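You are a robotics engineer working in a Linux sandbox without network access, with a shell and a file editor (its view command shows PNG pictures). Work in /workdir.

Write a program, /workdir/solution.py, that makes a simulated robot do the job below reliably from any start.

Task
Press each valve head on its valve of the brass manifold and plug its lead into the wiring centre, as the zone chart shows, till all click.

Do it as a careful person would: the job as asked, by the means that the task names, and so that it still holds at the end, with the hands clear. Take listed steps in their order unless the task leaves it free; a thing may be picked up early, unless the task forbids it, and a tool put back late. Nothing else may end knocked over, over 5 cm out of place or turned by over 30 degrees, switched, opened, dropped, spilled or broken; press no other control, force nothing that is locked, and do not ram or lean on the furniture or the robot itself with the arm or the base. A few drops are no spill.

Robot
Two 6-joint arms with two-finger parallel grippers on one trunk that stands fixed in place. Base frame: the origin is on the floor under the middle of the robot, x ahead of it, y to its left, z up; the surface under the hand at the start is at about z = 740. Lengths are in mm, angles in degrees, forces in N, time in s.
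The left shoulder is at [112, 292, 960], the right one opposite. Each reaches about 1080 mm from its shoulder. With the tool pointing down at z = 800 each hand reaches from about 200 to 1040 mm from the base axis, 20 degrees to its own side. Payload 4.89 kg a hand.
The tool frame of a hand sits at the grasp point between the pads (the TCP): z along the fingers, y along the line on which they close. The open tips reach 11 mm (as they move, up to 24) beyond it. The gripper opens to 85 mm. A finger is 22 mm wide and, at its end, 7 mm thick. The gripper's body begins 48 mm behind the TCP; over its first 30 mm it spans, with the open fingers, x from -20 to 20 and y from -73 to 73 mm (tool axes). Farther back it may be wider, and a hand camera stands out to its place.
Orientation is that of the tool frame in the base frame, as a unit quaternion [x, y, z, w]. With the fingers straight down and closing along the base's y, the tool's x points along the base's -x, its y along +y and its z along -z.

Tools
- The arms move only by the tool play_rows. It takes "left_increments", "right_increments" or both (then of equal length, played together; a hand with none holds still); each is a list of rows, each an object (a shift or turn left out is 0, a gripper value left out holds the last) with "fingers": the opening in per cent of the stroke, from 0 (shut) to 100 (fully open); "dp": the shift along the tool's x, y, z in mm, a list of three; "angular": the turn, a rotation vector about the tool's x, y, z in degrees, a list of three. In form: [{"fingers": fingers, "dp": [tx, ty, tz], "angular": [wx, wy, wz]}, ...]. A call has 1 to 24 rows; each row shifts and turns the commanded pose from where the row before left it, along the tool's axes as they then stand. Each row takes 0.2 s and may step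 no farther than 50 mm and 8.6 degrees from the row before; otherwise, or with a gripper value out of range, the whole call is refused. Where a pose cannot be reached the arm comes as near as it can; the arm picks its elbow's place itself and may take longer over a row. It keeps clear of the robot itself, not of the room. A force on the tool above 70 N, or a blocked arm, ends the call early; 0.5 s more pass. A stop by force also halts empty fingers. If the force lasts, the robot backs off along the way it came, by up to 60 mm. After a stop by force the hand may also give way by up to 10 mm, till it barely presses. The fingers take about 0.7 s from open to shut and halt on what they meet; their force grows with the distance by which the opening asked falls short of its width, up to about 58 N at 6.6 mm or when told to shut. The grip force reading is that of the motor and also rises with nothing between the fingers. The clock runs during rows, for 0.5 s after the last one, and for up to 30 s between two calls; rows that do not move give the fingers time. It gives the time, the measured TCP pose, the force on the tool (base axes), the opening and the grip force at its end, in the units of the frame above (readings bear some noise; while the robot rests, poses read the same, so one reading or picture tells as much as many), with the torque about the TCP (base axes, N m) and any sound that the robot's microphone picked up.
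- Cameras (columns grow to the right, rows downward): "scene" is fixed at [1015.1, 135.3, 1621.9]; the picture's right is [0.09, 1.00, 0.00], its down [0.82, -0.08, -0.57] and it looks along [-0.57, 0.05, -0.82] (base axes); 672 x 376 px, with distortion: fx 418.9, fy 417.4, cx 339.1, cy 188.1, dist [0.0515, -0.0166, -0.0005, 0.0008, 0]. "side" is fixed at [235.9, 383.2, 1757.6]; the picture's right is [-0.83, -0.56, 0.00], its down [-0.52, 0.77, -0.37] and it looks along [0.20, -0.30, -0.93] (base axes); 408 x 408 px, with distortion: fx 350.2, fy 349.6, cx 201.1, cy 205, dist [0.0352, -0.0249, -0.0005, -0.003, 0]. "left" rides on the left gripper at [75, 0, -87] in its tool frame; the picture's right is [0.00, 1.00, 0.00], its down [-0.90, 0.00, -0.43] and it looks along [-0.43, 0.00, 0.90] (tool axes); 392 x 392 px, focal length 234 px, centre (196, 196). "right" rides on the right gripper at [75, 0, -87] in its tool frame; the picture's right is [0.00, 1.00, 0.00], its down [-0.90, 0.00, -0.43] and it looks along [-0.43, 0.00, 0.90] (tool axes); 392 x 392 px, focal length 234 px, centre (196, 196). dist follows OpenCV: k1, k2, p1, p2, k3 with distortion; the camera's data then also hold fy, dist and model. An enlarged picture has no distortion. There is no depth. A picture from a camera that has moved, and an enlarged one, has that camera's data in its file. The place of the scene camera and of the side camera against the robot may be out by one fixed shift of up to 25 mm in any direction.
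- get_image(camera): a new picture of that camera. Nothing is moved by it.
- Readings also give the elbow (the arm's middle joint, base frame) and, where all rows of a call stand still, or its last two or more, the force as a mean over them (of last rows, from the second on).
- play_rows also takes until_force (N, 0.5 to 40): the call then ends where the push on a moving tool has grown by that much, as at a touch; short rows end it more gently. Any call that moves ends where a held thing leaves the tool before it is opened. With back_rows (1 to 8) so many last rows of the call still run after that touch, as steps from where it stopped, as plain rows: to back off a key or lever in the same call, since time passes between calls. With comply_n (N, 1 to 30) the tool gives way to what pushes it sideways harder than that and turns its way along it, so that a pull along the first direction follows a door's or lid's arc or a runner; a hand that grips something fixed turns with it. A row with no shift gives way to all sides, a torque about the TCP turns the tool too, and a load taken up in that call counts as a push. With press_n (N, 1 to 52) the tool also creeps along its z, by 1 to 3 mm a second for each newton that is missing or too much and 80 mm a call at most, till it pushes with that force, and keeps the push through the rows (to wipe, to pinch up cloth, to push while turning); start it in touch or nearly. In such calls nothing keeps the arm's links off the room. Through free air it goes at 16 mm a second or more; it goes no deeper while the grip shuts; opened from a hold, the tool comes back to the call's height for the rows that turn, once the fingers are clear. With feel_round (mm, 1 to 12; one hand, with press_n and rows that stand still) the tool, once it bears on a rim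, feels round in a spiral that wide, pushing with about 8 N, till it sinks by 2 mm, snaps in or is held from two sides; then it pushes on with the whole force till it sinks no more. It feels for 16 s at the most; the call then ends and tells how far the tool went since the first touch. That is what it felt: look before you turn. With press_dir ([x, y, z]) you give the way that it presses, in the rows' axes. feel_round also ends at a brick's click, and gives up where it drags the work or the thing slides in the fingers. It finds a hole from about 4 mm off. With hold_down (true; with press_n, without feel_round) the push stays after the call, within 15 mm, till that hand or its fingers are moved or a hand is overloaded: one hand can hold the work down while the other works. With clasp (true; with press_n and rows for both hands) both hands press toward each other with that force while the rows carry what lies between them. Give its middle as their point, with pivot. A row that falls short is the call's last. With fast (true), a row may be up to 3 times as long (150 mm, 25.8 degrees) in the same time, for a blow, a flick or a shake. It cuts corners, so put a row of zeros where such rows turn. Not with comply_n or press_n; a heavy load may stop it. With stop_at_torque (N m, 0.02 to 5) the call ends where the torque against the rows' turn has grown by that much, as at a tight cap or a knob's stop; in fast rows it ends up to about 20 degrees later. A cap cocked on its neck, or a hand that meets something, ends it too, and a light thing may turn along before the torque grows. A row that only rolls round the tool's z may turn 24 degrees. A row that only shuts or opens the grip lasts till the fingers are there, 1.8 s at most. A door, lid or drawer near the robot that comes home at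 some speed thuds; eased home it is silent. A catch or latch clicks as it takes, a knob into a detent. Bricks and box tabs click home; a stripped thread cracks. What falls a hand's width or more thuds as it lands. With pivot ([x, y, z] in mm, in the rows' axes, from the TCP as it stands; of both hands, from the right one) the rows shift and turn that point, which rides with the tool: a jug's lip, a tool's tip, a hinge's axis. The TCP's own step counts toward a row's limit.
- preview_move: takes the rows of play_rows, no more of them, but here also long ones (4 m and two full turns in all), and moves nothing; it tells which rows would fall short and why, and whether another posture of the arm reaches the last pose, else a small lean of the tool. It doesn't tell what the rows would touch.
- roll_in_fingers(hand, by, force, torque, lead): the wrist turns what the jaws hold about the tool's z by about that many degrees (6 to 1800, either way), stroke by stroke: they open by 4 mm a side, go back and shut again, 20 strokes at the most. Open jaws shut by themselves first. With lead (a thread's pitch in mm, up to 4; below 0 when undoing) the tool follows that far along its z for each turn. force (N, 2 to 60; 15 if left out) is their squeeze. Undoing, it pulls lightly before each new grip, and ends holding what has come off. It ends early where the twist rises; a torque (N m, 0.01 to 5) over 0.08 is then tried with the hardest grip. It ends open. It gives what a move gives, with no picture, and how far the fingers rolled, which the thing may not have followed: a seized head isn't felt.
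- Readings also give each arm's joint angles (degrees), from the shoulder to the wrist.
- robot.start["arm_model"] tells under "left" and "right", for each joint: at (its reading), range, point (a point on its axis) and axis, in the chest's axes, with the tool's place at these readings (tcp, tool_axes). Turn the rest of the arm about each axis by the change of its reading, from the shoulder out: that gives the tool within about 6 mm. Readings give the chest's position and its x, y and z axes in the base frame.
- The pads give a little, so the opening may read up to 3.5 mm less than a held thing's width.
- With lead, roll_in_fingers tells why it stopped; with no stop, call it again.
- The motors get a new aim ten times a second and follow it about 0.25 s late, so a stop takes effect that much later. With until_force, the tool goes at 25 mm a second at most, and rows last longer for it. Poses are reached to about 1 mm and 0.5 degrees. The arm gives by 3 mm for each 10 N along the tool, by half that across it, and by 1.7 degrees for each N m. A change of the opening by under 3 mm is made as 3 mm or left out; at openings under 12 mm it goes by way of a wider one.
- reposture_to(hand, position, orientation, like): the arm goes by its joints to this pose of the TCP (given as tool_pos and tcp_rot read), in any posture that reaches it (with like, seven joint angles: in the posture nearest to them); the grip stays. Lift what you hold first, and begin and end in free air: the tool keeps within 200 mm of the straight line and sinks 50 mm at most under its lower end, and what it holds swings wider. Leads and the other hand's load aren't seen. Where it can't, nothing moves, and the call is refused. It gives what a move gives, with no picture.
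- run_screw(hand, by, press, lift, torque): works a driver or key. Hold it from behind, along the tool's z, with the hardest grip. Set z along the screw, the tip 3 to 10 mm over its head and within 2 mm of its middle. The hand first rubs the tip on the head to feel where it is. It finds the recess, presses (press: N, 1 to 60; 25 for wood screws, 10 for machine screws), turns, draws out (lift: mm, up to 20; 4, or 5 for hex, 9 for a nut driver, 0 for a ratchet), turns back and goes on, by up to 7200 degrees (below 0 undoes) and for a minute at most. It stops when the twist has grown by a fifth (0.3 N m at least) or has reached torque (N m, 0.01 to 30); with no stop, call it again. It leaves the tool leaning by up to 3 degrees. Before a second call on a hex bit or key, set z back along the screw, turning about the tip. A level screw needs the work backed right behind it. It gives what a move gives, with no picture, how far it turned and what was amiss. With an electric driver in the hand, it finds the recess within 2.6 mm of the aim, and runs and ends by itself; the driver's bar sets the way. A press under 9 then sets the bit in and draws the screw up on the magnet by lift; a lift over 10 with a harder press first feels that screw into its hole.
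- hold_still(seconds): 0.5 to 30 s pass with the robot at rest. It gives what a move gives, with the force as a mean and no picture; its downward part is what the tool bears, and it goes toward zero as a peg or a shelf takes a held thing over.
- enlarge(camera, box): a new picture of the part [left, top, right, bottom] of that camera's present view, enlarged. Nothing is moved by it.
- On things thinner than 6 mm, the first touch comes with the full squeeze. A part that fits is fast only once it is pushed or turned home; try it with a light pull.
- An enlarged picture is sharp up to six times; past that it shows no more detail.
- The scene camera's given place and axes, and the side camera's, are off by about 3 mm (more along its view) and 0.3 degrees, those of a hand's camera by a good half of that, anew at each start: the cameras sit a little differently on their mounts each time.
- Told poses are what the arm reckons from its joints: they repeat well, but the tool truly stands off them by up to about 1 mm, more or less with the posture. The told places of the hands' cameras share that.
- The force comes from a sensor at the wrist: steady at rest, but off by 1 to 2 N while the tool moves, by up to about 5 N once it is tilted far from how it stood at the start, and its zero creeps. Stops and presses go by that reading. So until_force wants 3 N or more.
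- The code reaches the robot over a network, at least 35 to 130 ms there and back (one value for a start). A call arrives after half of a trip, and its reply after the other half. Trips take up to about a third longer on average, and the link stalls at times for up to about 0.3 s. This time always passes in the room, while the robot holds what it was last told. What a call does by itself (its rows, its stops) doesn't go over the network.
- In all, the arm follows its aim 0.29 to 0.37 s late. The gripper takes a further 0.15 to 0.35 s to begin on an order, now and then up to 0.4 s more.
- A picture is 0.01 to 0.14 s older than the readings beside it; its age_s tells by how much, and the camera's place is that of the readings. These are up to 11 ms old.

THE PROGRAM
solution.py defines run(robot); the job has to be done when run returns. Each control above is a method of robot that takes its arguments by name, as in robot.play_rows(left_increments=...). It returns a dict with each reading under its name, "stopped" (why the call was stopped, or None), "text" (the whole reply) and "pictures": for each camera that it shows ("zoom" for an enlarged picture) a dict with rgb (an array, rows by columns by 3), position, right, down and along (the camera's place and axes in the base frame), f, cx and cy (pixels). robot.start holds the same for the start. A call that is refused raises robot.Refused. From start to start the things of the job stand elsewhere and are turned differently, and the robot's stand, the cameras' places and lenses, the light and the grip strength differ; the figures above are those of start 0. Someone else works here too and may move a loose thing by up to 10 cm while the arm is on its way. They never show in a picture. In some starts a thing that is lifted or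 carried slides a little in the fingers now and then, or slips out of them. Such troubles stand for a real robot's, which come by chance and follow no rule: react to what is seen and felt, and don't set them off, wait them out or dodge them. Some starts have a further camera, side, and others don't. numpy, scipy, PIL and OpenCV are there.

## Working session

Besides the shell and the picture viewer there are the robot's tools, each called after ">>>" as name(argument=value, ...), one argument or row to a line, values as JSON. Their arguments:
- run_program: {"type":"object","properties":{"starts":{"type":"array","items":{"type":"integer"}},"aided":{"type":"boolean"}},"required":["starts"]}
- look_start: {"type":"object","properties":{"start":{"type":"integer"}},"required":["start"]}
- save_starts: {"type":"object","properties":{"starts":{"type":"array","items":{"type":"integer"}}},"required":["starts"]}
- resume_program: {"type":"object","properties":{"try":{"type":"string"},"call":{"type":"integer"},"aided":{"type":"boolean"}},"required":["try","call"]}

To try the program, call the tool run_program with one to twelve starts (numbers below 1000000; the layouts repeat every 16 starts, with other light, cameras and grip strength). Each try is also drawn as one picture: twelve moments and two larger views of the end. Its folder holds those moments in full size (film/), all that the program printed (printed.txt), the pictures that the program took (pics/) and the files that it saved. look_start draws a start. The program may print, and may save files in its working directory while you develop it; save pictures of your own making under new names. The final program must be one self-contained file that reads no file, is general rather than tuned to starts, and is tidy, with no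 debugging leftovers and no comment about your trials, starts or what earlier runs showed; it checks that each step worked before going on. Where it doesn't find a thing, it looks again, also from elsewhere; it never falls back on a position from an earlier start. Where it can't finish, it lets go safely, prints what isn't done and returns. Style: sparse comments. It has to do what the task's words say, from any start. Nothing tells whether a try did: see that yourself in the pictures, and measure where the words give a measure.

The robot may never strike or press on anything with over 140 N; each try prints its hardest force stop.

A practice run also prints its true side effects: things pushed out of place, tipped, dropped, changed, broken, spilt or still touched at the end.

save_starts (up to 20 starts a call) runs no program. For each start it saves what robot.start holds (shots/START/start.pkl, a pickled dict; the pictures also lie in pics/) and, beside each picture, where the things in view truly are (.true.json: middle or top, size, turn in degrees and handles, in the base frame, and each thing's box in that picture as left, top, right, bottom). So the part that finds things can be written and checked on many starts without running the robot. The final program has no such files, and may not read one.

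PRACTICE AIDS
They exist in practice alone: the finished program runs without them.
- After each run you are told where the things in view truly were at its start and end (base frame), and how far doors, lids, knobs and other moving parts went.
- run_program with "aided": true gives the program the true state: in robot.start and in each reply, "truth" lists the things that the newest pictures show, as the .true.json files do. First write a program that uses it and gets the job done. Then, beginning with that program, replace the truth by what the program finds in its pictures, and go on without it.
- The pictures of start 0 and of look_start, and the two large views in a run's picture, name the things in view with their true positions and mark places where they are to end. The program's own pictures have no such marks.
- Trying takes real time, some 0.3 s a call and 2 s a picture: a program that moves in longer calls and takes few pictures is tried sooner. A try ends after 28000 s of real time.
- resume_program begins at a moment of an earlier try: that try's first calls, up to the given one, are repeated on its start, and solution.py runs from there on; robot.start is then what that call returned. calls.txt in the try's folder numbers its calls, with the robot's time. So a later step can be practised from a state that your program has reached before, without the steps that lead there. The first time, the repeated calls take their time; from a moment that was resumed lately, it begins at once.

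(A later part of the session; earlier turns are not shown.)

```bash
cd /workdir && cat dev/hook2.py && cat mk.sh && cat dev/show.py dev/ed.py; wc runs/015_start*/log.txt
```

```text
# ---- dev hooks
import pickle, traceback, time, inspect as _inspect
np.set_printoptions(precision=1, suppress=True, linewidth=200)
LOG = open('log.txt', 'w')
TR = open('trace.txt', 'w')
def log(*a):
    print(*a, file=LOG, flush=True); print('#', *a, file=TR, flush=True)
ALL, TRUE, NCALL = [], {}, [0]
class Proxy:
    def __init__(s, r): s.r, s.start, s.Refused = r, r.start, r.Refused; s.note(r.start)
    def note(s, out):
        s.fresh = {}
        for t in out.get('truth') or []:
            if 'name' in t: TRUE[t['name']] = t; s.fresh[t['name']] = t
    def __getattr__(s, name):
        def call(**k):
            out = getattr(s.r, name)(**k); NCALL[0] += 1; s.note(out)
            if name == 'play_rows':
                side = 'left' if 'left_increments' in k else 'right'
                o = {a: b for a, b in k.items() if 'increments' not in a}
                print(NCALL[0], '%.0f' % out['t'], _inspect.stack(0)[4].function if len(_inspect.stack(0)) > 4 else '', side[0], len(k[side + '_increments']), o or '', np.array(out[side + '_tool_pos']), 'F', np.array(out[side + '_contact_force']),
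                      'w', out[side + '_gripper_width'], out['stopped'] or '', out.get('heard') or '', file=TR, flush=True)
                if 'out of reach' in out['text']: log('   short @%d' % NCALL[0], [v for k, v in out.items() if 'out of reach' in k])
                if out['stopped']: log('   stop @%d' % NCALL[0], out['stopped'][:90].replace('the force on the tool changed by as much as was asked; the co', 'touch '), np.array(out[side + '_contact_force']))
                if out.get('heard'): log('   heard @%d' % NCALL[0], out['heard'], np.array(out[side + '_contact_force']))
            return out
        return call
_vi = View.__init__
def _init(s, picture, arm):
    _vi(s, picture, arm)
    s.n = len(ALL)
    ALL.append(dict(pic=picture, side=arm.side, pose=arm.pose, width=arm.width, fix=arm.camera_fix.copy(), white=arm.white.copy(), call=NCALL[0],
                    tag='/'.join(f.function for f in _inspect.stack(0)[2:7]), truth=dict(arm.link.robot.fresh)))
View.__init__ = _init
def spy(name, show=lambda a, r: r, owner=None, before=None):
    f = getattr(owner, name) if owner else globals()[name]
    def g(*a, **k):
        t = time.process_time()
        if before: log(name, '@%d v%d' % (NCALL[0], len(ALL)), before(a))
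        try: r = f(*a, **k)
        except Setback as e:
            log(name, '@%d v%d' % (NCALL[0], len(ALL)), 'SETBACK', e); raise
        text = show(a, r) if show else None
        if text is not None: log(name, '@%d v%d' % (NCALL[0], len(ALL)), text, '(%.1fs)' % (time.process_time() - t) if time.process_time() - t > 2 else '')
        return r
    if owner: setattr(owner, name, g)
    else: globals()[name] = g
def true_of(t): return TRUE.get(f'{t.colour} valve head' if t.kind == 'head' else f'{t.colour} zone plug')
def tilt(R): return round(float(np.degrees(np.arccos(np.clip(R[2, 2], -1, 1)))))
def err(t, p=None):
    T = true_of(t)
    return '' if not T else 'err %s T%s/%s' % ((t.p if p is None else p) - T['centre'], T.get('tilt', 0), T.get('yaw'))
def tell(t): return 'None' if t is None else '%s %s tilt %d ax %.0f ex %.0f m %.2f %s' % (t.name, t.p, tilt(t.R), bearing(t.axis), bearing(t.R[:, 0]), t.match, err(t))
spy('__init__', lambda a, r: (a[0].manifold[0], a[0].box[0], a[0].chart[0], a[0].edge, round(bearing(a[0].manifold[1][:, 0]), 2), round(bearing(a[0].box[1][:, 0]), 2)), Bench)
for n in ('find_fixtures', 'measure_manifold', 'measure_box', 'read_assignment'): spy(n, None, Bench)
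spy('survey', lambda a, r: '; '.join('%s%s %s t%d' % (k[1][0], k[0][0], t.p.round().astype(int), tilt(t.R)) + ('' if not true_of(t) or np.linalg.norm(t.p - true_of(t)['centre']) < 5 else ' !' + str(true_of(t)['centre'])) + ('' if t.match else ' GUESS') for k, t in a[0].things.items() if k not in a[0].fitted), Job)
spy('find', lambda a, r: tell(r), Job)
spy('install', None, Job, lambda a: '======== %s' % (a[1],))
spy('inspect', lambda a, r: 'fitted %d' % len(a[0].fitted), Job)
def _plan(a):
    P = a[0].plan; g = P.goal if P.purpose == 'tow' else holding(within(P.grasp, (P.thing.p, P.thing.R)), P.goal)
    return '%s %s %s cost %.0f open %.0f tilt %d->%d goal %s' % (P.grasp[0], P.arm.side, P.purpose, P.cost, P.opening, 180 - tilt(P.grasp[1]), 180 - tilt(g[1]), P.goal[0])
spy('feasible', lambda a, r: None if r else 'NO', Planner)
spy('escape', lambda a, r: 'done', Arm)
spy('run', None, Errand, _plan)
def _sh(a, r):
    e = a[0]; return 'd %s ang %.1f c %.2f w %.1f | nominal %s | seen %s' % (r[0], r[1], r[2], e.arm.width, err(e.thing, a[1]), err(e.thing, a[1] + r[0])[:22])
spy('sight_hold', _sh, Errand)
spy('grip', lambda a, r: 'w %.1f z %.1f' % (a[0].width, a[0].pose[0][2]) if a[1] == 0 and a[0].width < 14 else None, Arm)
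spy('press', lambda a, r: '%s off %s F %s' % (r, a[0].arm.pose[0] - a[1], a[0].arm.force), Errand)
_run = run
def run(robot):
    try: _run(Proxy(robot))
    except Exception:
        log(traceback.format_exc()); print('EXC', traceback.format_exc()[-300:])
    log('calls', NCALL[0], 'views', len(ALL))
    for v in ALL:
        if 'persist' in v['tag'] or 'tune' in v['tag']: v['pic'] = dict(v['pic'], rgb=v['pic']['rgb'][:2, :2])
    pickle.dump(ALL, open('views.pkl', 'wb'))
#!/bin/bash
cd /workdir; if [ "$1" = final ]; then cat src/*.py > solution.py; else cat src/*.py dev/hook2.py > solution.py; fi; python3 -m py_compile solution.py && echo built $(wc -l < solution.py)
# usage: show.py run cols n1 n2 ... [p]   (raw + optional paint)
exec(open('/workdir/dev/off.py').read())
a=sys.argv[1:]; pt='p' in a; a=[x for x in a if x!='p']
path=glob.glob(f'/workdir/runs/{a[0]}*/views.pkl')[0]; cols=int(a[1]); ns=[int(x) for x in a[2:]]
V=load(path,ns); ims=[]
for n in ns:
    for im in ([raw(V[n]),paint(V[n])] if pt else [raw(V[n])]):
        cv2.putText(im,str(n),(3,14),0,.5,(255,0,255),1); ims.append(im)
while len(ims)%cols: ims.append(ims[0]*0)
cv2.imwrite('/workdir/tmp/a.png',np.vstack([np.hstack(ims[k:k+cols]) for k in range(0,len(ims),cols)]))
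def edit(p,*pairs):
    s=open(p).read()
    for a,b in pairs:
        assert s.count(a)==1,(p,a[:80],s.count(a)); s=s.replace(a,b)
    open(p,'w').write(s)
def between(p,a,b):
    s=open(p).read(); i=s.index(a); return s[i:s.index(b,i)] if b else s[i:]
A,B,C,D,E,F=('/workdir/src/'+n+'.py' for n in('a_core','b_vision','c_fixtures','d_things','e_plan','f_job')); H='/workdir/dev/hook2.py'
  132  2352 11434 runs/015_start1/log.txt
  125  2342 11421 runs/015_start10/log.txt
  104  1839  9110 runs/015_start11/log.txt
  299  5829 29064 runs/015_start3/log.txt
  660 12362 61029 total
```

```bash
cd /workdir && cat runs/015_start1/log.txt
```

```text
__init__ @85 v26 (array([725.3, 150.4, 740. ]), array([ 699.4, -200. ,  740. ]), array([933.4, -61.3, 879. ]), np.float64(390.45000000000084), np.float64(-0.08), np.float64(-0.03)) (4.2s)
survey @98 v30 gh [673 -92 761] t90; rh [446  54 761] t90; bh [424 -76 761] t90; yh [571 139 766] t0; gp [513 106 748] t90; rp [544 -64 748] t90; bp [ 498 -114  748] t90; yp [625 138 748] t90 (3.7s)
install @98 v30 ======== ('head', 'blue')
find @109 v33 blue head [425.  -75.4 761.3] tilt 90 ax -175 ex -85 m 0.91 err [ 0.  -0.4  0.3] T90/-85.0 
run @110 v33 [409.  -76.8 769.7] left stand cost 114 open 61 tilt 40->50 goal [580.5  35.2 766. ]
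sight_hold @119 v35 d [-0.   1.1  2.1] ang 2.8 c 0.74 w 42.8 | nominal err [0.1 0.4 0.4] T0/-96.0 | seen err [0.1 1.6 2.5] T0/- 
   stop @121 stopped in row 11 (left hand): the force on the tool changed by as much as was asked; the  [ 0.4 -1.1  2.8]
find @132 v38 blue head [580.8  32.8 766. ] tilt 0 ax 0 ex 180 m 0.90 err [ 0.8 -0.2  0. ] T0/-91.0 
run @133 v38 [580.8  32.8 785. ] left fit cost 2 open 61 tilt 0->0 goal [725.3 119.4 856. ]
sight_hold @142 v40 d [ 0.1 -0.9 -1.3] ang -0.5 c 0.71 w 42.4 | nominal err [-0.3  0.6  1.8] T2/-54.0 | seen err [-0.3 -0.3  0.5] T 
press @153 v40 False off [ 0.3 -0.   7.3] F [-4.  -0.7 22.2] 
sight_hold @156 v41 d [ 0.  -0.3 -6.2] ang 1.6 c 0.73 w 42.0 | nominal err [0.6 0.7 6.5] T1/-53.0 | seen err [0.6 0.4 0.3] T1/- 
   heard @168 snap [ 7.6 -7.6 30.1]
press @168 v41 True off [-0.4  0.8  0.2] F [ 7.6 -7.6 30.1] 
survey @184 v45 gh [673 -92 761] t90; rh [446  54 761] t90; yh [571 138 766] t0; gp [513 106 748] t90; rp [544 -64 748] t90; bp [ 501 -112  748] t90; yp [625 138 748] t90 (3.1s)
install @184 v45 ======== ('head', 'red')
find @194 v48 red head [446.3  53.5 761.3] tilt 90 ax 86 ex 176 m 0.86 err [0.3 0.5 0.3] T90/176.0 
run @195 v48 [447.3  69.6 769.7] left stand cost 115 open 61 tilt 40->50 goal [520.5 225.2 766. ]
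sight_hold @204 v50 d [ 0.3  0.2 -0.7] ang 2.0 c 0.69 w 42.8 | nominal err [1.  0.3 0.2] T0/-176.0 | seen err [ 1.3  0.5 -0.5] T 
   stop @206 stopped in row 12 (left hand): the force on the tool changed by as much as was asked; the  [ 1.2 -6.6  3.2]
find @217 v53 red head [522.  224.1 766. ] tilt 0 ax 0 ex 93 m 0.91 err [ 1.   0.1 -1. ] T3/-176.0 
run @218 v53 [522.  224.1 785. ] left fit cost 2 open 61 tilt 0->0 goal [725.4 181.4 856. ]
sight_hold @227 v55 d [ 0.  -0.4  0.1] ang 2.5 c 0.68 w 42.0 | nominal err [ 0.1  0.7 -1.2] T2/-55.0 | seen err [ 0.1  0.4 -1.1] T 
   heard @245 snap [-6.2  1.  32.1]
press @245 v55 True off [-0.6  0.3 -0.4] F [-6.2  1.  32.1] 
survey @261 v59 gh [673 -92 761] t90; yh [571 138 766] t0; gp [513 106 748] t90; rp [531  79 748] t90; bp [ 551 -136  748] t90; yp [625 138 748] t90 (2.6s)
install @261 v59 ======== ('head', 'green')
find @270 v62 green head [673.6 -91.3 761.3] tilt 90 ax -77 ex 13 m 0.74 err [-0.4 -0.3  0.3] T90/-166.0 
run @271 v62 [745.2 -31.3 790.5] right tow cost 383 open 18 tilt 0->0 goal [522.1 -57.1 785. ]
grip @275 v62 w 1.6 z 786.4 
   stop @278 stopped in row 6 (right hand): the force on the tool changed by as much as was asked; the  [ 1.2 -0.3  0.8]
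run @280 v62 SETBACK the green head slipped
install @280 v62 SETBACK the green head slipped
survey @293 v66 gh [544 -51 761] t90; yh [572 138 766] t0; gp [549  57 748] t90; rp [579  65 748] t90; bp [ 551 -135  748] t90; yp [625 138 748] t90 (2.3s)
install @293 v66 ======== ('head', 'yellow')
find @302 v69 yellow head [572.5 138.1 766. ] tilt 0 ax 0 ex 80 m 0.92 err [0.5 0.1 0. ] T0/170.0 
run @303 v69 [572.5 138.1 785. ] left fit cost 4 open 61 tilt 0->0 goal [725.2  57.4 856. ]
sight_hold @312 v71 d [ 0.1 -0.3  0. ] ang 0.6 c 0.61 w 42.8 | nominal err [ 0.5  0.9 -0.1] T0/-57.0 | seen err [ 0.5  0.5 -0.1] T 
   heard @331 snap [-5.6  5.2 36.3]
press @331 v71 True off [-0.2  0.2  0.1] F [-5.6  5.2 36.3] 
survey @347 v75 gh [544 -51 761] t90; gp [549  56 748] t90; rp [578  65 748] t90; bp [ 551 -136  748] t90; yp [645 134 749] t84 (2.5s)
install @347 v75 ======== ('plug', 'yellow')
find @357 v78 yellow plug [645.  133.9 748. ] tilt 90 ax -51 ex 0 m 0.90 err [ 1.  -0.1  0. ] T90/-141.0 
run @358 v78 [591.6 187.1 766.5] left tow cost 121 open 18 tilt 0->0 goal [510.3 172.4 785. ]
   stop @361 stopped in row 5 (left hand): the force on the tool changed by as much as was asked; the c [ 0.8 -1.1  1.5]
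grip @363 v78 w 2.9 z 764.8 
survey @381 v82 gh [544 -51 761] t90; gp [549  56 748] t90; rp [579  64 748] t90; bp [ 551 -136  748] t90; yp [584 148 748] t90 (2.2s)
install @381 v82 ======== ('plug', 'yellow')
find @391 v85 yellow plug [584.5 148.1 748. ] tilt 90 ax -43 ex 0 m 0.89 err [ 0.5  0.1 -1. ] T90/-134.0 
run @392 v85 [573.3 158.7 772.1] left fit cost 13 open 34 tilt 30->30 goal [ 685.4 -175.   784.4]
sight_hold @402 v87 d [ 0.2 -0.   0.4] ang 0.9 c 0.61 w 16.1 | nominal err [ 1.  -0.1 -0.5] T90/-90.0 | seen err [ 1.2 -0.1 -0.1] T 
   heard @415 snap [-10.6  -1.1   2.5]
press @415 v87 True off [1.4 0.4 0.1] F [-10.6  -1.1   2.5] 
survey @432 v91 gh [547 -53 761] t90; gp [549  56 748] t90; rp [579  65 748] t90; bp [ 553 -140  748] t90 
install @432 v91 ======== ('plug', 'red')
find @442 v94 red plug [580.   64.2 748. ] tilt 90 ax 39 ex 0 m 0.87 err [1.  0.2 0. ] T90/-52.0 
run @443 v94 [652.2  85.  805.1] left tow cost 210 open 18 tilt 0->0 goal [581.1 305.2 785. ]
   stop @445 stopped in row 6 (left hand): the force on the tool changed by as much as was asked; the c [-1.4 -1.   0.3]
run @447 v94 SETBACK something is in the way of the red lead
install @447 v94 SETBACK something is in the way of the red lead
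survey @460 v98 gh [546 -52 761] t90; gp [549  57 748] t90; rp [579  64 748] t90; bp [ 552 -140  748] t90 
install @460 v98 ======== ('plug', 'red')
find @470 v101 red plug [580.3  63.9 748. ] tilt 90 ax 39 ex 0 m 0.85 err [ 1.3 -0.1  0. ] T90/-52.0 
run @471 v101 [592.1  20.1 767. ] left tow cost 141 open 18 tilt 0->0 goal [580.6 249.9 785. ]
   stop @474 stopped in row 5 (left hand): the force on the tool changed by as much as was asked; the c [-0.4 -0.8  1.2]
grip @476 v101 w 1.9 z 764.8 
survey @494 v105 gh [544 -52 761] t90; gp [631 114 750] t100; rp [622  47 748] t90; bp [ 554 -135  748] t90 
install @494 v105 ======== ('plug', 'red')
find @504 v108 red plug [622.1  46.4 748. ] tilt 90 ax -78 ex 0 m 0.81 err [ 1.1 -0.6  0. ] T90/-168.0 
run @505 v108 [618.8  61.5 772.1] left fit cost 19 open 34 tilt 30->30 goal [ 685.5 -125.   784.4]
sight_hold @515 v110 d [-0.8 -0.  -1.5] ang -1.1 c 0.64 w 16.1 | nominal err [ 3.6 -0.5  0.2] T90/-91.0 | seen err [ 2.8 -0.5 -1.4] T 
press @540 v110 False off [ 6.2 -0.3  0.8] F [-57.1   6.1   6.5] 
sight_hold @543 v111 d [-1.4  0.  -2.7] ang -2.6 c 0.63 w 16.1 | nominal err [6.5 0.2 0.4] T90/-90.0 | seen err [ 5.2  0.2 -2.2] T 
   stop @547 stopped in row 3 (left hand): it sank and bears again, or is held from two sides; the comm [-1.9 -3.3  0.7]
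press @558 v111 False off [ 7.2 -1.   3.4] F [-52.7   8.2  11.8] 
sight_hold @561 v112 d [-0.2  0.  -0.2] ang -0.2 c 0.64 w 16.1 | nominal err [ 4.9  0.4 -3.5] T79/-90.0 | seen err [ 4.8  0.4 -3.7] T 
press @579 v112 False off [ 6.2 -0.2  0.2] F [-63.7   5.    7.4] 
   stop @584 stopped in row 8 (left hand): the force on the tool changed by as much as was asked; the c [-0.8 -1.6  1.9]
run @586 v112 SETBACK the red plug does not go home
install @586 v112 SETBACK the red plug does not go home
survey @599 v116 gh [547 -67 761] t90; gp [632 112 750] t104; rp [640  47 748] t90; bp [ 552 -139  748] t90 
install @599 v116 ======== ('plug', 'blue')
find @608 v119 blue plug [ 552.7 -139.1  748. ] tilt 90 ax -64 ex 0 m 0.87 err [ 0.7 -0.1  0. ] T90/-154.0 
run @609 v119 [ 549.8 -133.3  771.6] right fit cost 98 open 34 tilt 12->12 goal [ 685.4 -275.   784.4]
sight_hold @619 v121 d [-0.2 -0.  -0.2] ang 0.6 c 0.66 w 16.1 | nominal err [ 1.7  0.5 -0.6] T90/-90.0 | seen err [ 1.4  0.5 -0.9] T 
   heard @632 snap [-13.5   1.3   2.2]
press @632 v121 True off [ 1.   0.  -0.3] F [-13.5   1.3   2.2] 
survey @649 v125 gh [537 -67 761] t90; gp [633 111 750] t100; rp [638  40 748] t90 
install @649 v125 ======== ('plug', 'red')
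find @658 v128 red plug [637.3  40.1 748. ] tilt 90 ax 6 ex 0 m 0.89 err [1.3 0.1 0. ] T90/-85.0 
run @659 v128 [627.   39.1 772.2] left fit cost 26 open 25 tilt 20->20 goal [ 685.5 -125.   784.4]
sight_hold @669 v130 d [-0.2  0.  -0.3] ang -3.2 c 0.64 w 16.1 | nominal err [1.1 0.1 0.7] T92/-90.0 | seen err [0.9 0.1 0.4] T92/ 
   heard @688 snap [-42.4   3.4   6. ]
press @688 v130 True off [ 0.5 -0.3  0.8] F [-42.4   3.4   6. ] 
survey @704 v134 gh [577 -62 761] t90; gp [668 -45 754] t79 ![670.0, -44.0, 748.0] 
install @704 v134 ======== ('head', 'green')
find @714 v137 green head [577.1 -62.1 764. ] tilt 85 ax -98 ex 10 m 0.75 err [ 0.1 -0.1  1. ] T86/171.0 
run @715 v137 [572.9 -76.9 773.5] left stand cost 129 open 61 tilt 38->50 goal [570.5 -54.8 766. ]
sight_hold @725 v139 d [ 1.  -2.6  1.5] ang 2.8 c 0.71 w 42.4 | nominal err [0.2 0.9 0.7] T0/170.0 | seen err [ 1.1 -1.8  2.3] T 
   stop @727 stopped in row 12 (left hand): the force on the tool changed by as much as was asked; the  [-1.3 -3.   4.1]
find @739 v142 green head [570.5 -54.1 766. ] tilt 0 ax 0 ex 79 m 0.83 err [ 1.5 -1.1 -1. ] T2/170.0 
run @740 v142 [570.5 -54.1 785. ] left fit cost 18 open 52 tilt 0->0 goal [725.5 243.4 856. ]
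sight_hold @749 v144 d [-0.5 -0.9  0.1] ang 3.2 c 0.65 w 42.8 | nominal err [ 1.1  0.8 -0.7] T2/-56.0 | seen err [ 0.6 -0.1 -0.6] T 
   heard @763 snap [-4.2  4.1 19.2]
press @763 v144 True off [ 0.3  0.8 -0.8] F [-4.2  4.1 19.2] 
survey @779 v148 gp [665 -42 748] t90 
install @779 v148 ======== ('plug', 'green')
find @789 v151 green plug [665.  -42.9 748. ] tilt 90 ax -68 ex 0 m 0.84 err [1.  0.1 0. ] T90/-128.0 
run @790 v151 [667.4 -48.8 771.9] left lay cost 187 open 25 tilt 15->15 goal [590.5 -44.8 748. ]
run @795 v152 SETBACK the green plug is no longer where it was
install @795 v152 SETBACK the green plug is no longer where it was
survey @809 v156 gp [661 -37 748] t90 
install @809 v156 ======== ('plug', 'green')
find @818 v159 green plug [661.  -37.6 748. ] tilt 90 ax -64 ex 0 m 0.77 err [ 0.  -0.6  0. ] T90/-125.0 
run @819 v159 [632.2  22.9 773.2] right tow cost 149 open 18 tilt 0->0 goal [536.9 -50.3 785. ]
   stop @822 stopped in row 5 (right hand): the force on the tool changed by as much as was asked; the  [-1.6 -1.2  2.9]
grip @824 v159 w 0.0 z 774.8 
survey @843 v163 gp [664 -36 748] t90 
install @843 v163 ======== ('plug', 'green')
find @853 v166 green plug [663.8 -36.3 748. ] tilt 90 ax -56 ex 0 m 0.82 err [ 0.8 -0.3  0. ] T90/-147.0 
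run @854 v166 [631.5  17.6 766.5] right tow cost 134 open 18 tilt 0->0 goal [540.  -67.5 785. ]
   stop @857 stopped in row 5 (right hand): the force on the tool changed by as much as was asked; the  [ 0.4 -0.6  1.3]
grip @859 v166 w 2.9 z 764.4 
survey @879 v170 gp [ 541 -127  748] t90 
install @879 v170 ======== ('plug', 'green')
find @888 v173 green plug [ 541.2 -126.9  752. ] tilt 85 ax -96 ex 16 m 0.88 err [ 0.2 -0.9  0. ] T92/174.0 
run @889 v173 [ 546.7 -119.1  774.6] left fit cost 47 open 34 tilt 20->12 goal [ 685.4 -225.   784.4]
sight_hold @899 v175 d [-0.4 -0.  -0.4] ang 0.1 c 0.60 w 16.1 | nominal err [ 0.4 -0.5  1.2] T91/-90.0 | seen err [ 0.1 -0.5  0.8] T 
   heard @914 snap [-21.3   0.7   5.5]
press @914 v175 True off [ 1.6 -0.2  0.9] F [-21.3   0.7   5.5] 
inspect @934 v179 fitted 8 
calls 935 views 179
```

```bash
cd /workdir && head -150 runs/015_start3/log.txt | cut -c1-220
```

```text
__init__ @87 v26 (array([674.8, 150.2, 740. ]), array([ 650.1, -198.1,  740. ]), array([932.4, 138.4, 879. ]), np.float64(337.6000000000007), np.float64(0.01), np.float64(-0.02)) (4.1s)
survey @100 v30 rh [606 -60 761] t90; bh [348 -58 761] t90; yh [391  67 761] t90; gh [ 494 -129  766] t180; gp [459  85 748] t90; rp [561 -77 748] t90; bp [442 -86 748] t90; yp [567  88 751] t88 (4.1s)
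install @100 v30 ======== ('head', 'blue')
find @110 v33 blue head [345.6 -60.  761.3] tilt 90 ax -120 ex -30 m 0.91 err [-0.4  0.   0.3] T90/-29.0 
run @111 v33 [338.2 -72.5 770.8] left stand cost 124 open 61 tilt 30->60 goal [517.6 176.1 766. ]
sight_hold @121 v35 d [0.1 0.3 2.3] ang -0.5 c 0.71 w 42.9 | nominal err [ 0.5  0.6 -0.4] T0/69.0 | seen err [0.6 0.9 1.9] T0/6 
   stop @123 stopped in row 12 (left hand): the force on the tool changed by as much as was asked; the  [ 1.1 -0.8  0.1]
find @134 v38 blue head [517.2 175.2 766. ] tilt 0 ax 0 ex -23 m 0.90 err [0.2 0.2 0. ] T0/68.0 
run @135 v38 [517.2 175.2 785. ] left fit cost 2 open 61 tilt 0->0 goal [674.8 119.2 856. ]
sight_hold @144 v40 d [0.8 1.2 0.2] ang 0.0 c 0.71 w 42.9 | nominal err [-0.5  0.   0.2] T0/-57.0 | seen err [0.3 1.2 0.4] T0/- 
   heard @161 snap [-8.3  0.1 30.5]
press @161 v40 True off [-0.1 -0.5 -0.1] F [-8.3  0.1 30.5] 
survey @178 v44 rh [605 -61 761] t90; yh [391  67 761] t90; gh [ 494 -129  766] t180; gp [459  85 748] t90; rp [561 -77 748] t90; bp [460 -68 748] t90; yp [567  88 748] t90 (3.2s)
install @178 v44 ======== ('head', 'yellow')
find @187 v47 yellow head [390.   67.9 761.3] tilt 90 ax -77 ex 13 m 0.89 err [-0.   1.9  0.3] T90/-166.0 
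run @188 v47 [393.6  52.2 769.7] right stand cost 111 open 61 tilt 40->50 goal [517.6 176.1 766. ]
run @193 v48 SETBACK the yellow head is no longer where it was
install @193 v48 SETBACK the yellow head is no longer where it was
survey @206 v52 rh [605 -61 761] t90; yh [391  67 761] t90; gh [ 494 -131  766] t180; gp [459  86 748] t90; rp [561 -77 748] t90; bp [460 -68 748] t90; yp [567  89 751] t92 (3.2s)
install @206 v52 ======== ('head', 'yellow')
find @216 v55 yellow head [390.3  67.6 761.3] tilt 90 ax -77 ex 13 m 0.88 err [0.3 1.6 0.3] T90/-166.0 
run @217 v55 [394.   52.  769.7] right stand cost 111 open 61 tilt 40->50 goal [517.6 176.1 766. ]
sight_hold @227 v57 d [-0.7  0.9  0.5] ang 1.1 c 0.69 w 42.9 | nominal err [ 0.1 -1.6 -1.6] T0/150.0 | seen err [-0.6 -0.8 -1.1] T 
   stop @229 stopped in row 12 (right hand): the force on the tool changed by as much as was asked; the [ 0.6 -2.9 -1.8]
find @242 v60 yellow head [519.9 174.8 766. ] tilt 0 ax 0 ex 47 m 0.91 err [-0.1 -0.2  0. ] T0/136.0 
run @243 v60 [519.9 174.8 785. ] left fit cost 10 open 61 tilt 0->0 goal [674.8  57.2 856. ]
sight_hold @252 v62 d [ 0.  -0.2 -0.4] ang 0.4 c 0.62 w 42.2 | nominal err [-0.3 -0.2  0.8] T0/-57.0 | seen err [-0.3 -0.4  0.4] T 
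   heard @269 snap [-3.6  2.9 27.8]
press @269 v62 True off [-0.1  0.1  0.2] F [-3.6  2.9 27.8] 
survey @286 v66 rh [605 -61 761] t90; gh [ 494 -131  766] t180; gp [458  87 748] t90; rp [561 -77 748] t90; bp [460 -68 748] t90; yp [567  90 753] t92 ![566.0, 88.0, 748.0] (3.3s)
install @286 v66 ======== ('head', 'red')
find @296 v69 red head [603.9 -61.5 761.3] tilt 90 ax -79 ex 11 m 0.89 err [-0.1  0.5  0.3] T90/-169.0 
run @297 v69 [594.1 -63.4 766.3] left lay cost 250 open 61 tilt 0->0 goal [507.6 166.1 761.3]
sight_hold @307 v71 d [-0.7 -0.1 -0.3] ang 0.0 c 0.71 w 51.8 | nominal err [-0.4  0.7  0.5] T90/-169.0 | seen err [-1.1  0.5  0.2] T 
   stop @309 stopped in row 12 (left hand): the force on the tool changed by as much as was asked; the  [ 0.7 -0.2  1.4]
find @320 v74 red head [508.2 166.5 761.3] tilt 90 ax -80 ex 10 m 0.83 err [ 0.2  0.5 -0.7] T90/-170.0 
run @321 v74 [511.1 150.6 769.7] left stand cost 174 open 61 tilt 40->50 goal [507.6 166.1 766. ]
sight_hold @330 v76 d [-0.4 -1.  -3.5] ang 1.7 c 0.75 w 44.2 | nominal err [ 0.7 -0.5  4.8] T5/79.0 | seen err [ 0.3 -1.5  1.3] T 
   stop @332 stopped in row 11 (left hand): the force on the tool changed by as much as was asked; the  [ 1.3  0.2 -0.7]
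find @343 v79 red head [506.6 169.1 766. ] tilt 0 ax 0 ex -4 m 0.92 err [0.6 0.1 0. ] T0/87.0 
run @344 v79 [506.6 169.1 785. ] left fit cost 4 open 61 tilt 0->0 goal [674.8 181.2 856. ]
   stop @350 stopped in row 5 (left hand): the held thing left the tool; the commanded pose is now the  [ 0.3  0.1 -0.4]
run @352 v80 SETBACK the red head slipped
install @352 v80 SETBACK the red head slipped
survey @365 v84 rh [501 139 761] t90; gh [ 493 -128  766] t180; gp [459  87 748] t90; rp [587  52 755] t79 ![586.0, 51.0, 748.0]; bp [462 -67 753] t89 ![459.0, -69.0, 748.0]; yp [567  89 755] t83 ![566.0, 88.0, 748.0] (3
install @365 v84 ======== ('plug', 'yellow')
find @375 v87 yellow plug [566.7  88.2 748. ] tilt 90 ax -96 ex 0 m 0.89 err [0.7 0.2 0. ] T90/174.0 
run @376 v87 [568.6 122.1 773.3] left tow cost 127 open 18 tilt 0->0 goal [ 567.7 -219.3  785. ]
grip @380 v87 w 6.4 z 769.2 
survey @398 v91 rh [512 -18 761] t90; gh [ 493 -128  766] t180; gp [458  85 748] t90; rp [592 -22 752] t85; bp [461 -66 748] t90; yp [ 601 -224  748] t90 (3.4s)
install @398 v91 ======== ('plug', 'yellow')
find @407 v94 yellow plug [ 600.4 -224.4  748. ] tilt 90 ax -82 ex 0 m 0.90 err [1.4 1.6 0. ] T90/103.0 
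run @408 v94 [ 599.  -214.2  772.2] right fit cost 54 open 25 tilt 20->20 goal [ 636.1 -173.   784.4]
   stop @412 stopped in row 13 (right hand): the force on the tool changed by as much as was asked; the [-1.9 -1.5 -0.7]
run @414 v95 SETBACK something is in the way of the yellow plug
install @414 v95 SETBACK something is in the way of the yellow plug
survey @429 v99 rh [513 -18 761] t90; gh [ 495 -129  766] t180; gp [459  85 748] t90; rp [593 -23 748] t90; bp [461 -67 748] t90; yp [ 601 -224  751] t91 (3.5s)
install @429 v99 ======== ('plug', 'yellow')
find @439 v102 yellow plug [ 600.2 -224.3  748. ] tilt 90 ax -83 ex 0 m 0.84 err [1.2 1.7 0. ] T90/103.0 
run @440 v102 [ 598.9 -214.   772.2] right fit cost 74 open 25 tilt 20->20 goal [ 636.1 -173.   784.4]
   stop @444 stopped in row 13 (right hand): the force on the tool changed by as much as was asked; the [-2.7 -1.7 -0.8]
sight_hold @450 v104 d [ 1.2 -0.  -0.3] ang -6.4 c 0.70 w 16.0 | nominal err [-1.1  1.4  0.4] T90/59.0 | seen err [0.1 1.4 0.1] T90/ 
   heard @463 snap [-16.1  -3.9   0.4]
press @463 v104 True off [-0.4 -0.6 -0.2] F [-16.1  -3.9   0.4] 
survey @481 v108 rh [513 -18 761] t90; gp [459  85 748] t90; rp [593 -23 748] t90; bp [461 -67 748] t90; gh [403 152 748] t0 ![494.0, -131.0, 766.0] GUESS (2.7s)
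install @481 v108 ======== ('plug', 'blue')
find @490 v111 blue plug [459.8 -68.5 748. ] tilt 90 ax 96 ex 0 m 0.87 err [-0.2  0.5  0. ] T90/7.0 
run @491 v111 [460.9 -78.8 772.2] left fit cost 17 open 34 tilt 20->20 goal [ 636.1 -273.   784.4]
sight_hold @501 v113 d [-0.6 -0.  -0.8] ang -1.9 c 0.61 w 16.0 | nominal err [0.5 0.2 0.9] T92/-90.0 | seen err [-0.   0.2  0.1] T 
   heard @516 snap [-18.8  -0.7   0.6]
press @516 v113 True off [ 0.5 -1.9 -0.1] F [-18.8  -0.7   0.6] 
survey @534 v117 gh [ 533 -220  761] t90; rh [512 -20 761] t90; gp [475  73 754] t88 ![474.0, 72.0, 748.0]; rp [593 -23 748] t90 (2.1s)
install @534 v117 ======== ('head', 'red')
find @544 v120 red head [510.3 -20.8 761.3] tilt 90 ax -26 ex -116 m 0.86 err [ 0.3  0.2 -0.7] T90/-116.0 
run @545 v120 [509.8 -21.9 766.1] left lay cost 220 open 70 tilt 15->0 goal [527.6 146.1 761.3]
sight_hold @555 v122 d [-0.3 -0.9  0.1] ang -0.0 c 0.71 w 51.8 | nominal err [-0.3  0.5  0.8] T90/-110.0 | seen err [-0.6 -0.3  0.9] T 
   stop @557 stopped in row 10 (left hand): the force on the tool changed by as much as was asked; the  [ 5.1 -2.1  2.4]
   heard @560 pop [0.6 0.1 0.1]
find @569 v125 red head [526.2 102.7 761.3] tilt 90 ax -10 ex -100 m 0.86 err [ 0.2 -0.3 -0.7] T90/-100.0 
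run @570 v125 [539.9 100.3 772.3] left lay cost 217 open 52 tilt 0->0 goal [527.6 146.1 761.3]
sight_hold @580 v127 d [-1.2  0.2  0.5] ang 0.0 c 0.60 w 42.2 | nominal err [ 1.1 -0.3 -0.1] T90/-100.0 | seen err [-0.1 -0.1  0.4] T 
   stop @582 stopped in row 12 (left hand): the force on the tool changed by as much as was asked; the  [ 0.4 -0.3  1.9]
find @593 v130 red head [525.5 135.3 761.3] tilt 90 ax -3 ex -93 m 0.87 err [ 0.5  0.3 -0.7] T90/86.0 
run @594 v130 [534.5 134.7 772.3] left lay cost 178 open 61 tilt 0->0 goal [527.6 146.1 761.3]
sight_hold @604 v132 d [-0.9  0.2  0.7] ang 0.1 c 0.62 w 42.9 | nominal err [ 0.6 -0.3 -0.8] T90/80.0 | seen err [-0.3 -0.1 -0.1] T 
   stop @606 stopped in row 12 (left hand): the force on the tool changed by as much as was asked; the  [ 0.7 -0.4  0.8]
find @617 v135 red head [527.2 145.2 761.3] tilt 90 ax -10 ex -100 m 0.88 err [ 0.2  0.2 -0.7] T90/80.0 
run @618 v135 [529.4 144.8 771.6] left lay cost 180 open 61 tilt 20->20 goal [527.6 146.1 761.3]
sight_hold @627 v137 SETBACK the red head sits askew in the fingers
   stop @631 stopped in row 8 (left hand): the force on the tool changed by as much as was asked; the c [ 0.  -0.8  1.1]
run @633 v137 SETBACK the red head sits askew in the fingers
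install @633 v137 SETBACK the red head sits askew in the fingers
survey @647 v141 gh [ 567 -179  761] t90; rh [529 147 761] t90; gp [476  74 751] t94; rp [597 -33 748] t90 
install @647 v141 ======== ('head', 'green')
find @656 v144 green head [ 567.  -180.2  764. ] tilt 94 ax 100 ex 176 m 0.79 err [1.  1.8 1. ] T94/13.0 
run @657 v144 [ 563.9 -163.8  771.4] right stand cost 195 open 52 tilt 44->50 goal [ 497.6 -163.9  766. ]
   stop @663 stopped in row 3 (right hand): the force on the tool changed by as much as was asked; the  [-1.1 -1.8 -3.8]
   stop @667 stopped in row 8 (right hand): the force on the tool changed by as much as was asked; the  [-0.2 -2.4 -0.7]
run @669 v145 SETBACK the green head is held back
install @669 v145 SETBACK the green head is held back
survey @682 v149 gh [ 563 -184  761] t90 ![560.0, -188.0, 763.0]; rh [527 133 761] t90; gp [478  73 748] t90; rp [599 -28 748] t90 
install @682 v149 ======== ('head', 'green')
find @692 v152 green head [ 560.4 -186.2  763.4] tilt 97 ax 100 ex -179 m 0.82 err [0.4 1.8 0.4] T96/18.0 
run @693 v152 [ 557.4 -169.5  769.9] right stand cost 188 open 61 tilt 47->50 goal [ 507.6 -183.9  766. ]
   stop @699 stopped in row 3 (right hand): the force on the tool changed by as much as was asked; the  [ 0.5 -2.5 -5.2]
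   stop @700 stopped in row 2 (right hand): the force on the tool changed by as much as was asked; the  [-0.8 -2.1 -5.2]
   stop @701 stopped in row 13 (right hand): the force on the tool changed by as much as was asked; the [-0.3 -2.3 -0.9]
run @703 v153 SETBACK the green head is held back
install @703 v153 SETBACK the green head is held back
survey @716 v157 gh [ 563 -184  761] t90; rh [528 114 761] t90; gp [481  67 748] t90; rp [599 -27 751] t87 
install @716 v157 ======== ('head', 'green')
find @726 v160 green head [ 561.7 -184.1  761.3] tilt 90 ax 102 ex -168 m 0.79 err [ 0.7  3.9 -1.7] T94/17.0 
run @727 v160 [ 558.  -166.8  771.6] right stand cost 207 open 61 tilt 20->70 goal [ 487.6 -213.9  766. ]
   stop @734 stopped in row 4 (right hand): the force on the tool changed by as much as was asked; the  [ 0.1 -0.7 -5.6]
   stop @735 stopped in row 2 (right hand): the force on the tool changed by as much as was asked; the  [ 1.6 -0.8 -9.1]
   stop @736 stopped in row 15 (right hand): the force on the tool changed by as much as was asked; the [-1.2 -0.8 -0.4]
run @738 v161 SETBACK the green head is held back
install @738 v161 SETBACK the green head is held back
survey @752 v165 gh [ 568 -184  761] t90; rh [529 113 761] t90; gp [481  66 751] t89; rp [600 -28 748] t90 
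install @752 v165 ======== ('head', 'green')
find @761 v168 green head [ 566.3 -185.6  761.3] tilt 90 ax 102 ex -168 m 0.78 err [ 0.3  1.4 -1.7] T93/15.0 
run @762 v168 [ 564.6 -177.3  770.8] left stand cost 208 open 61 tilt 30->60 goal [507.6 -73.9 766. ]
   stop @768 stopped in row 4 (left hand): the force on the tool changed by as much as was asked; the c [ 0.2  0.3 -6.8]
   stop @769 stopped in row 2 (left hand): the force on the tool changed by as much as was asked; the c [  1.8   1.6 -11.8]
   stop @770 stopped in row 5 (left hand): the force on the tool changed by as much as was asked; the c [-0.3  0.8 -6.2]
run @772 v169 SETBACK the green head is held back
install @772 v169 SETBACK the green head is held back
survey @785 v173 gh [ 560 -176  761] t90; rh [528 112 761] t90; gp [481  65 748] t90; rp [599 -29 748] t90 
install @785 v173 ======== ('head', 'green')
find @794 v176 green head [ 559.7 -176.8  761.3] tilt 90 ax 105 ex -165 m 0.85 err [ 0.7  2.2 -0.7] T90/15.0 
run @795 v176 [ 554.2 -156.5  769.7] right stand cost 190 open 61 tilt 40->50 goal [497.6 -83.9 766. ]
   stop @801 stopped in row 4 (right hand): the force on the tool changed by as much as was asked; the  [ 2.6 -5.2 -6. ]
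   stop @802 stopped in row 1 (right hand): the force on the tool changed by as much as was asked; the  [ 4.5 -6.4 -8.5]
   stop @803 stopped in row 14 (right hand): the force on the tool changed by as much as was asked; the [-0.8 -2.6 -1.7]
run @805 v177 SETBACK the green head is held back
install @805 v177 SETBACK the green head is held back
survey @818 v181 gh [ 556 -177  761] t90; rh [528 113 761] t90; gp [481  65 748] t90; rp [599 -29 748] t90 (2.2s)
install @818 v181 ======== ('head', 'green')
find @828 v184 green head [ 555.4 -177.6  761.3] tilt 90 ax 106 ex -164 m 0.87 err [ 0.4  2.4 -0.7] T90/16.0 
run @829 v184 [ 549.7 -157.4  769.7] right stand cost 189 open 61 tilt 40->50 goal [507.6 -73.9 766. ]
   stop @835 stopped in row 4 (right hand): the force on the tool changed by as much as was asked; the  [ 1.7 -2.7 -6.1]
   stop @836 stopped in row 1 (right hand): the force on the tool changed by as much as was asked; the  [ 1.8 -2.7 -7.3]
   stop @837 stopped in row 14 (right hand): the force on the tool changed by as much as was asked; the [-0.3 -2.  -2. ]
run @839 v185 SETBACK the green head is held back
install @839 v185 SETBACK the green head is held back
survey @852 v189 gh [ 559 -178  761] t90; rh [529 113 761] t90; gp [481  64 748] t90; rp [599 -29 748] t90 
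install @852 v189 ======== ('head', 'green')
find @861 v192 green head [ 556.8 -179.9  761.3] tilt 90 ax 107 ex -163 m 0.90 err [-0.2  1.1 -0.7] T90/17.0 
run @862 v192 [ 553.9 -170.2  769.7] left stand cost 191 open 61 tilt 40->50 goal [507.6 -73.9 766. ]
   stop @868 stopped in row 4 (left hand): the force on the tool changed by as much as was asked; the c [ 2.2 -2.6 -4.8]
```

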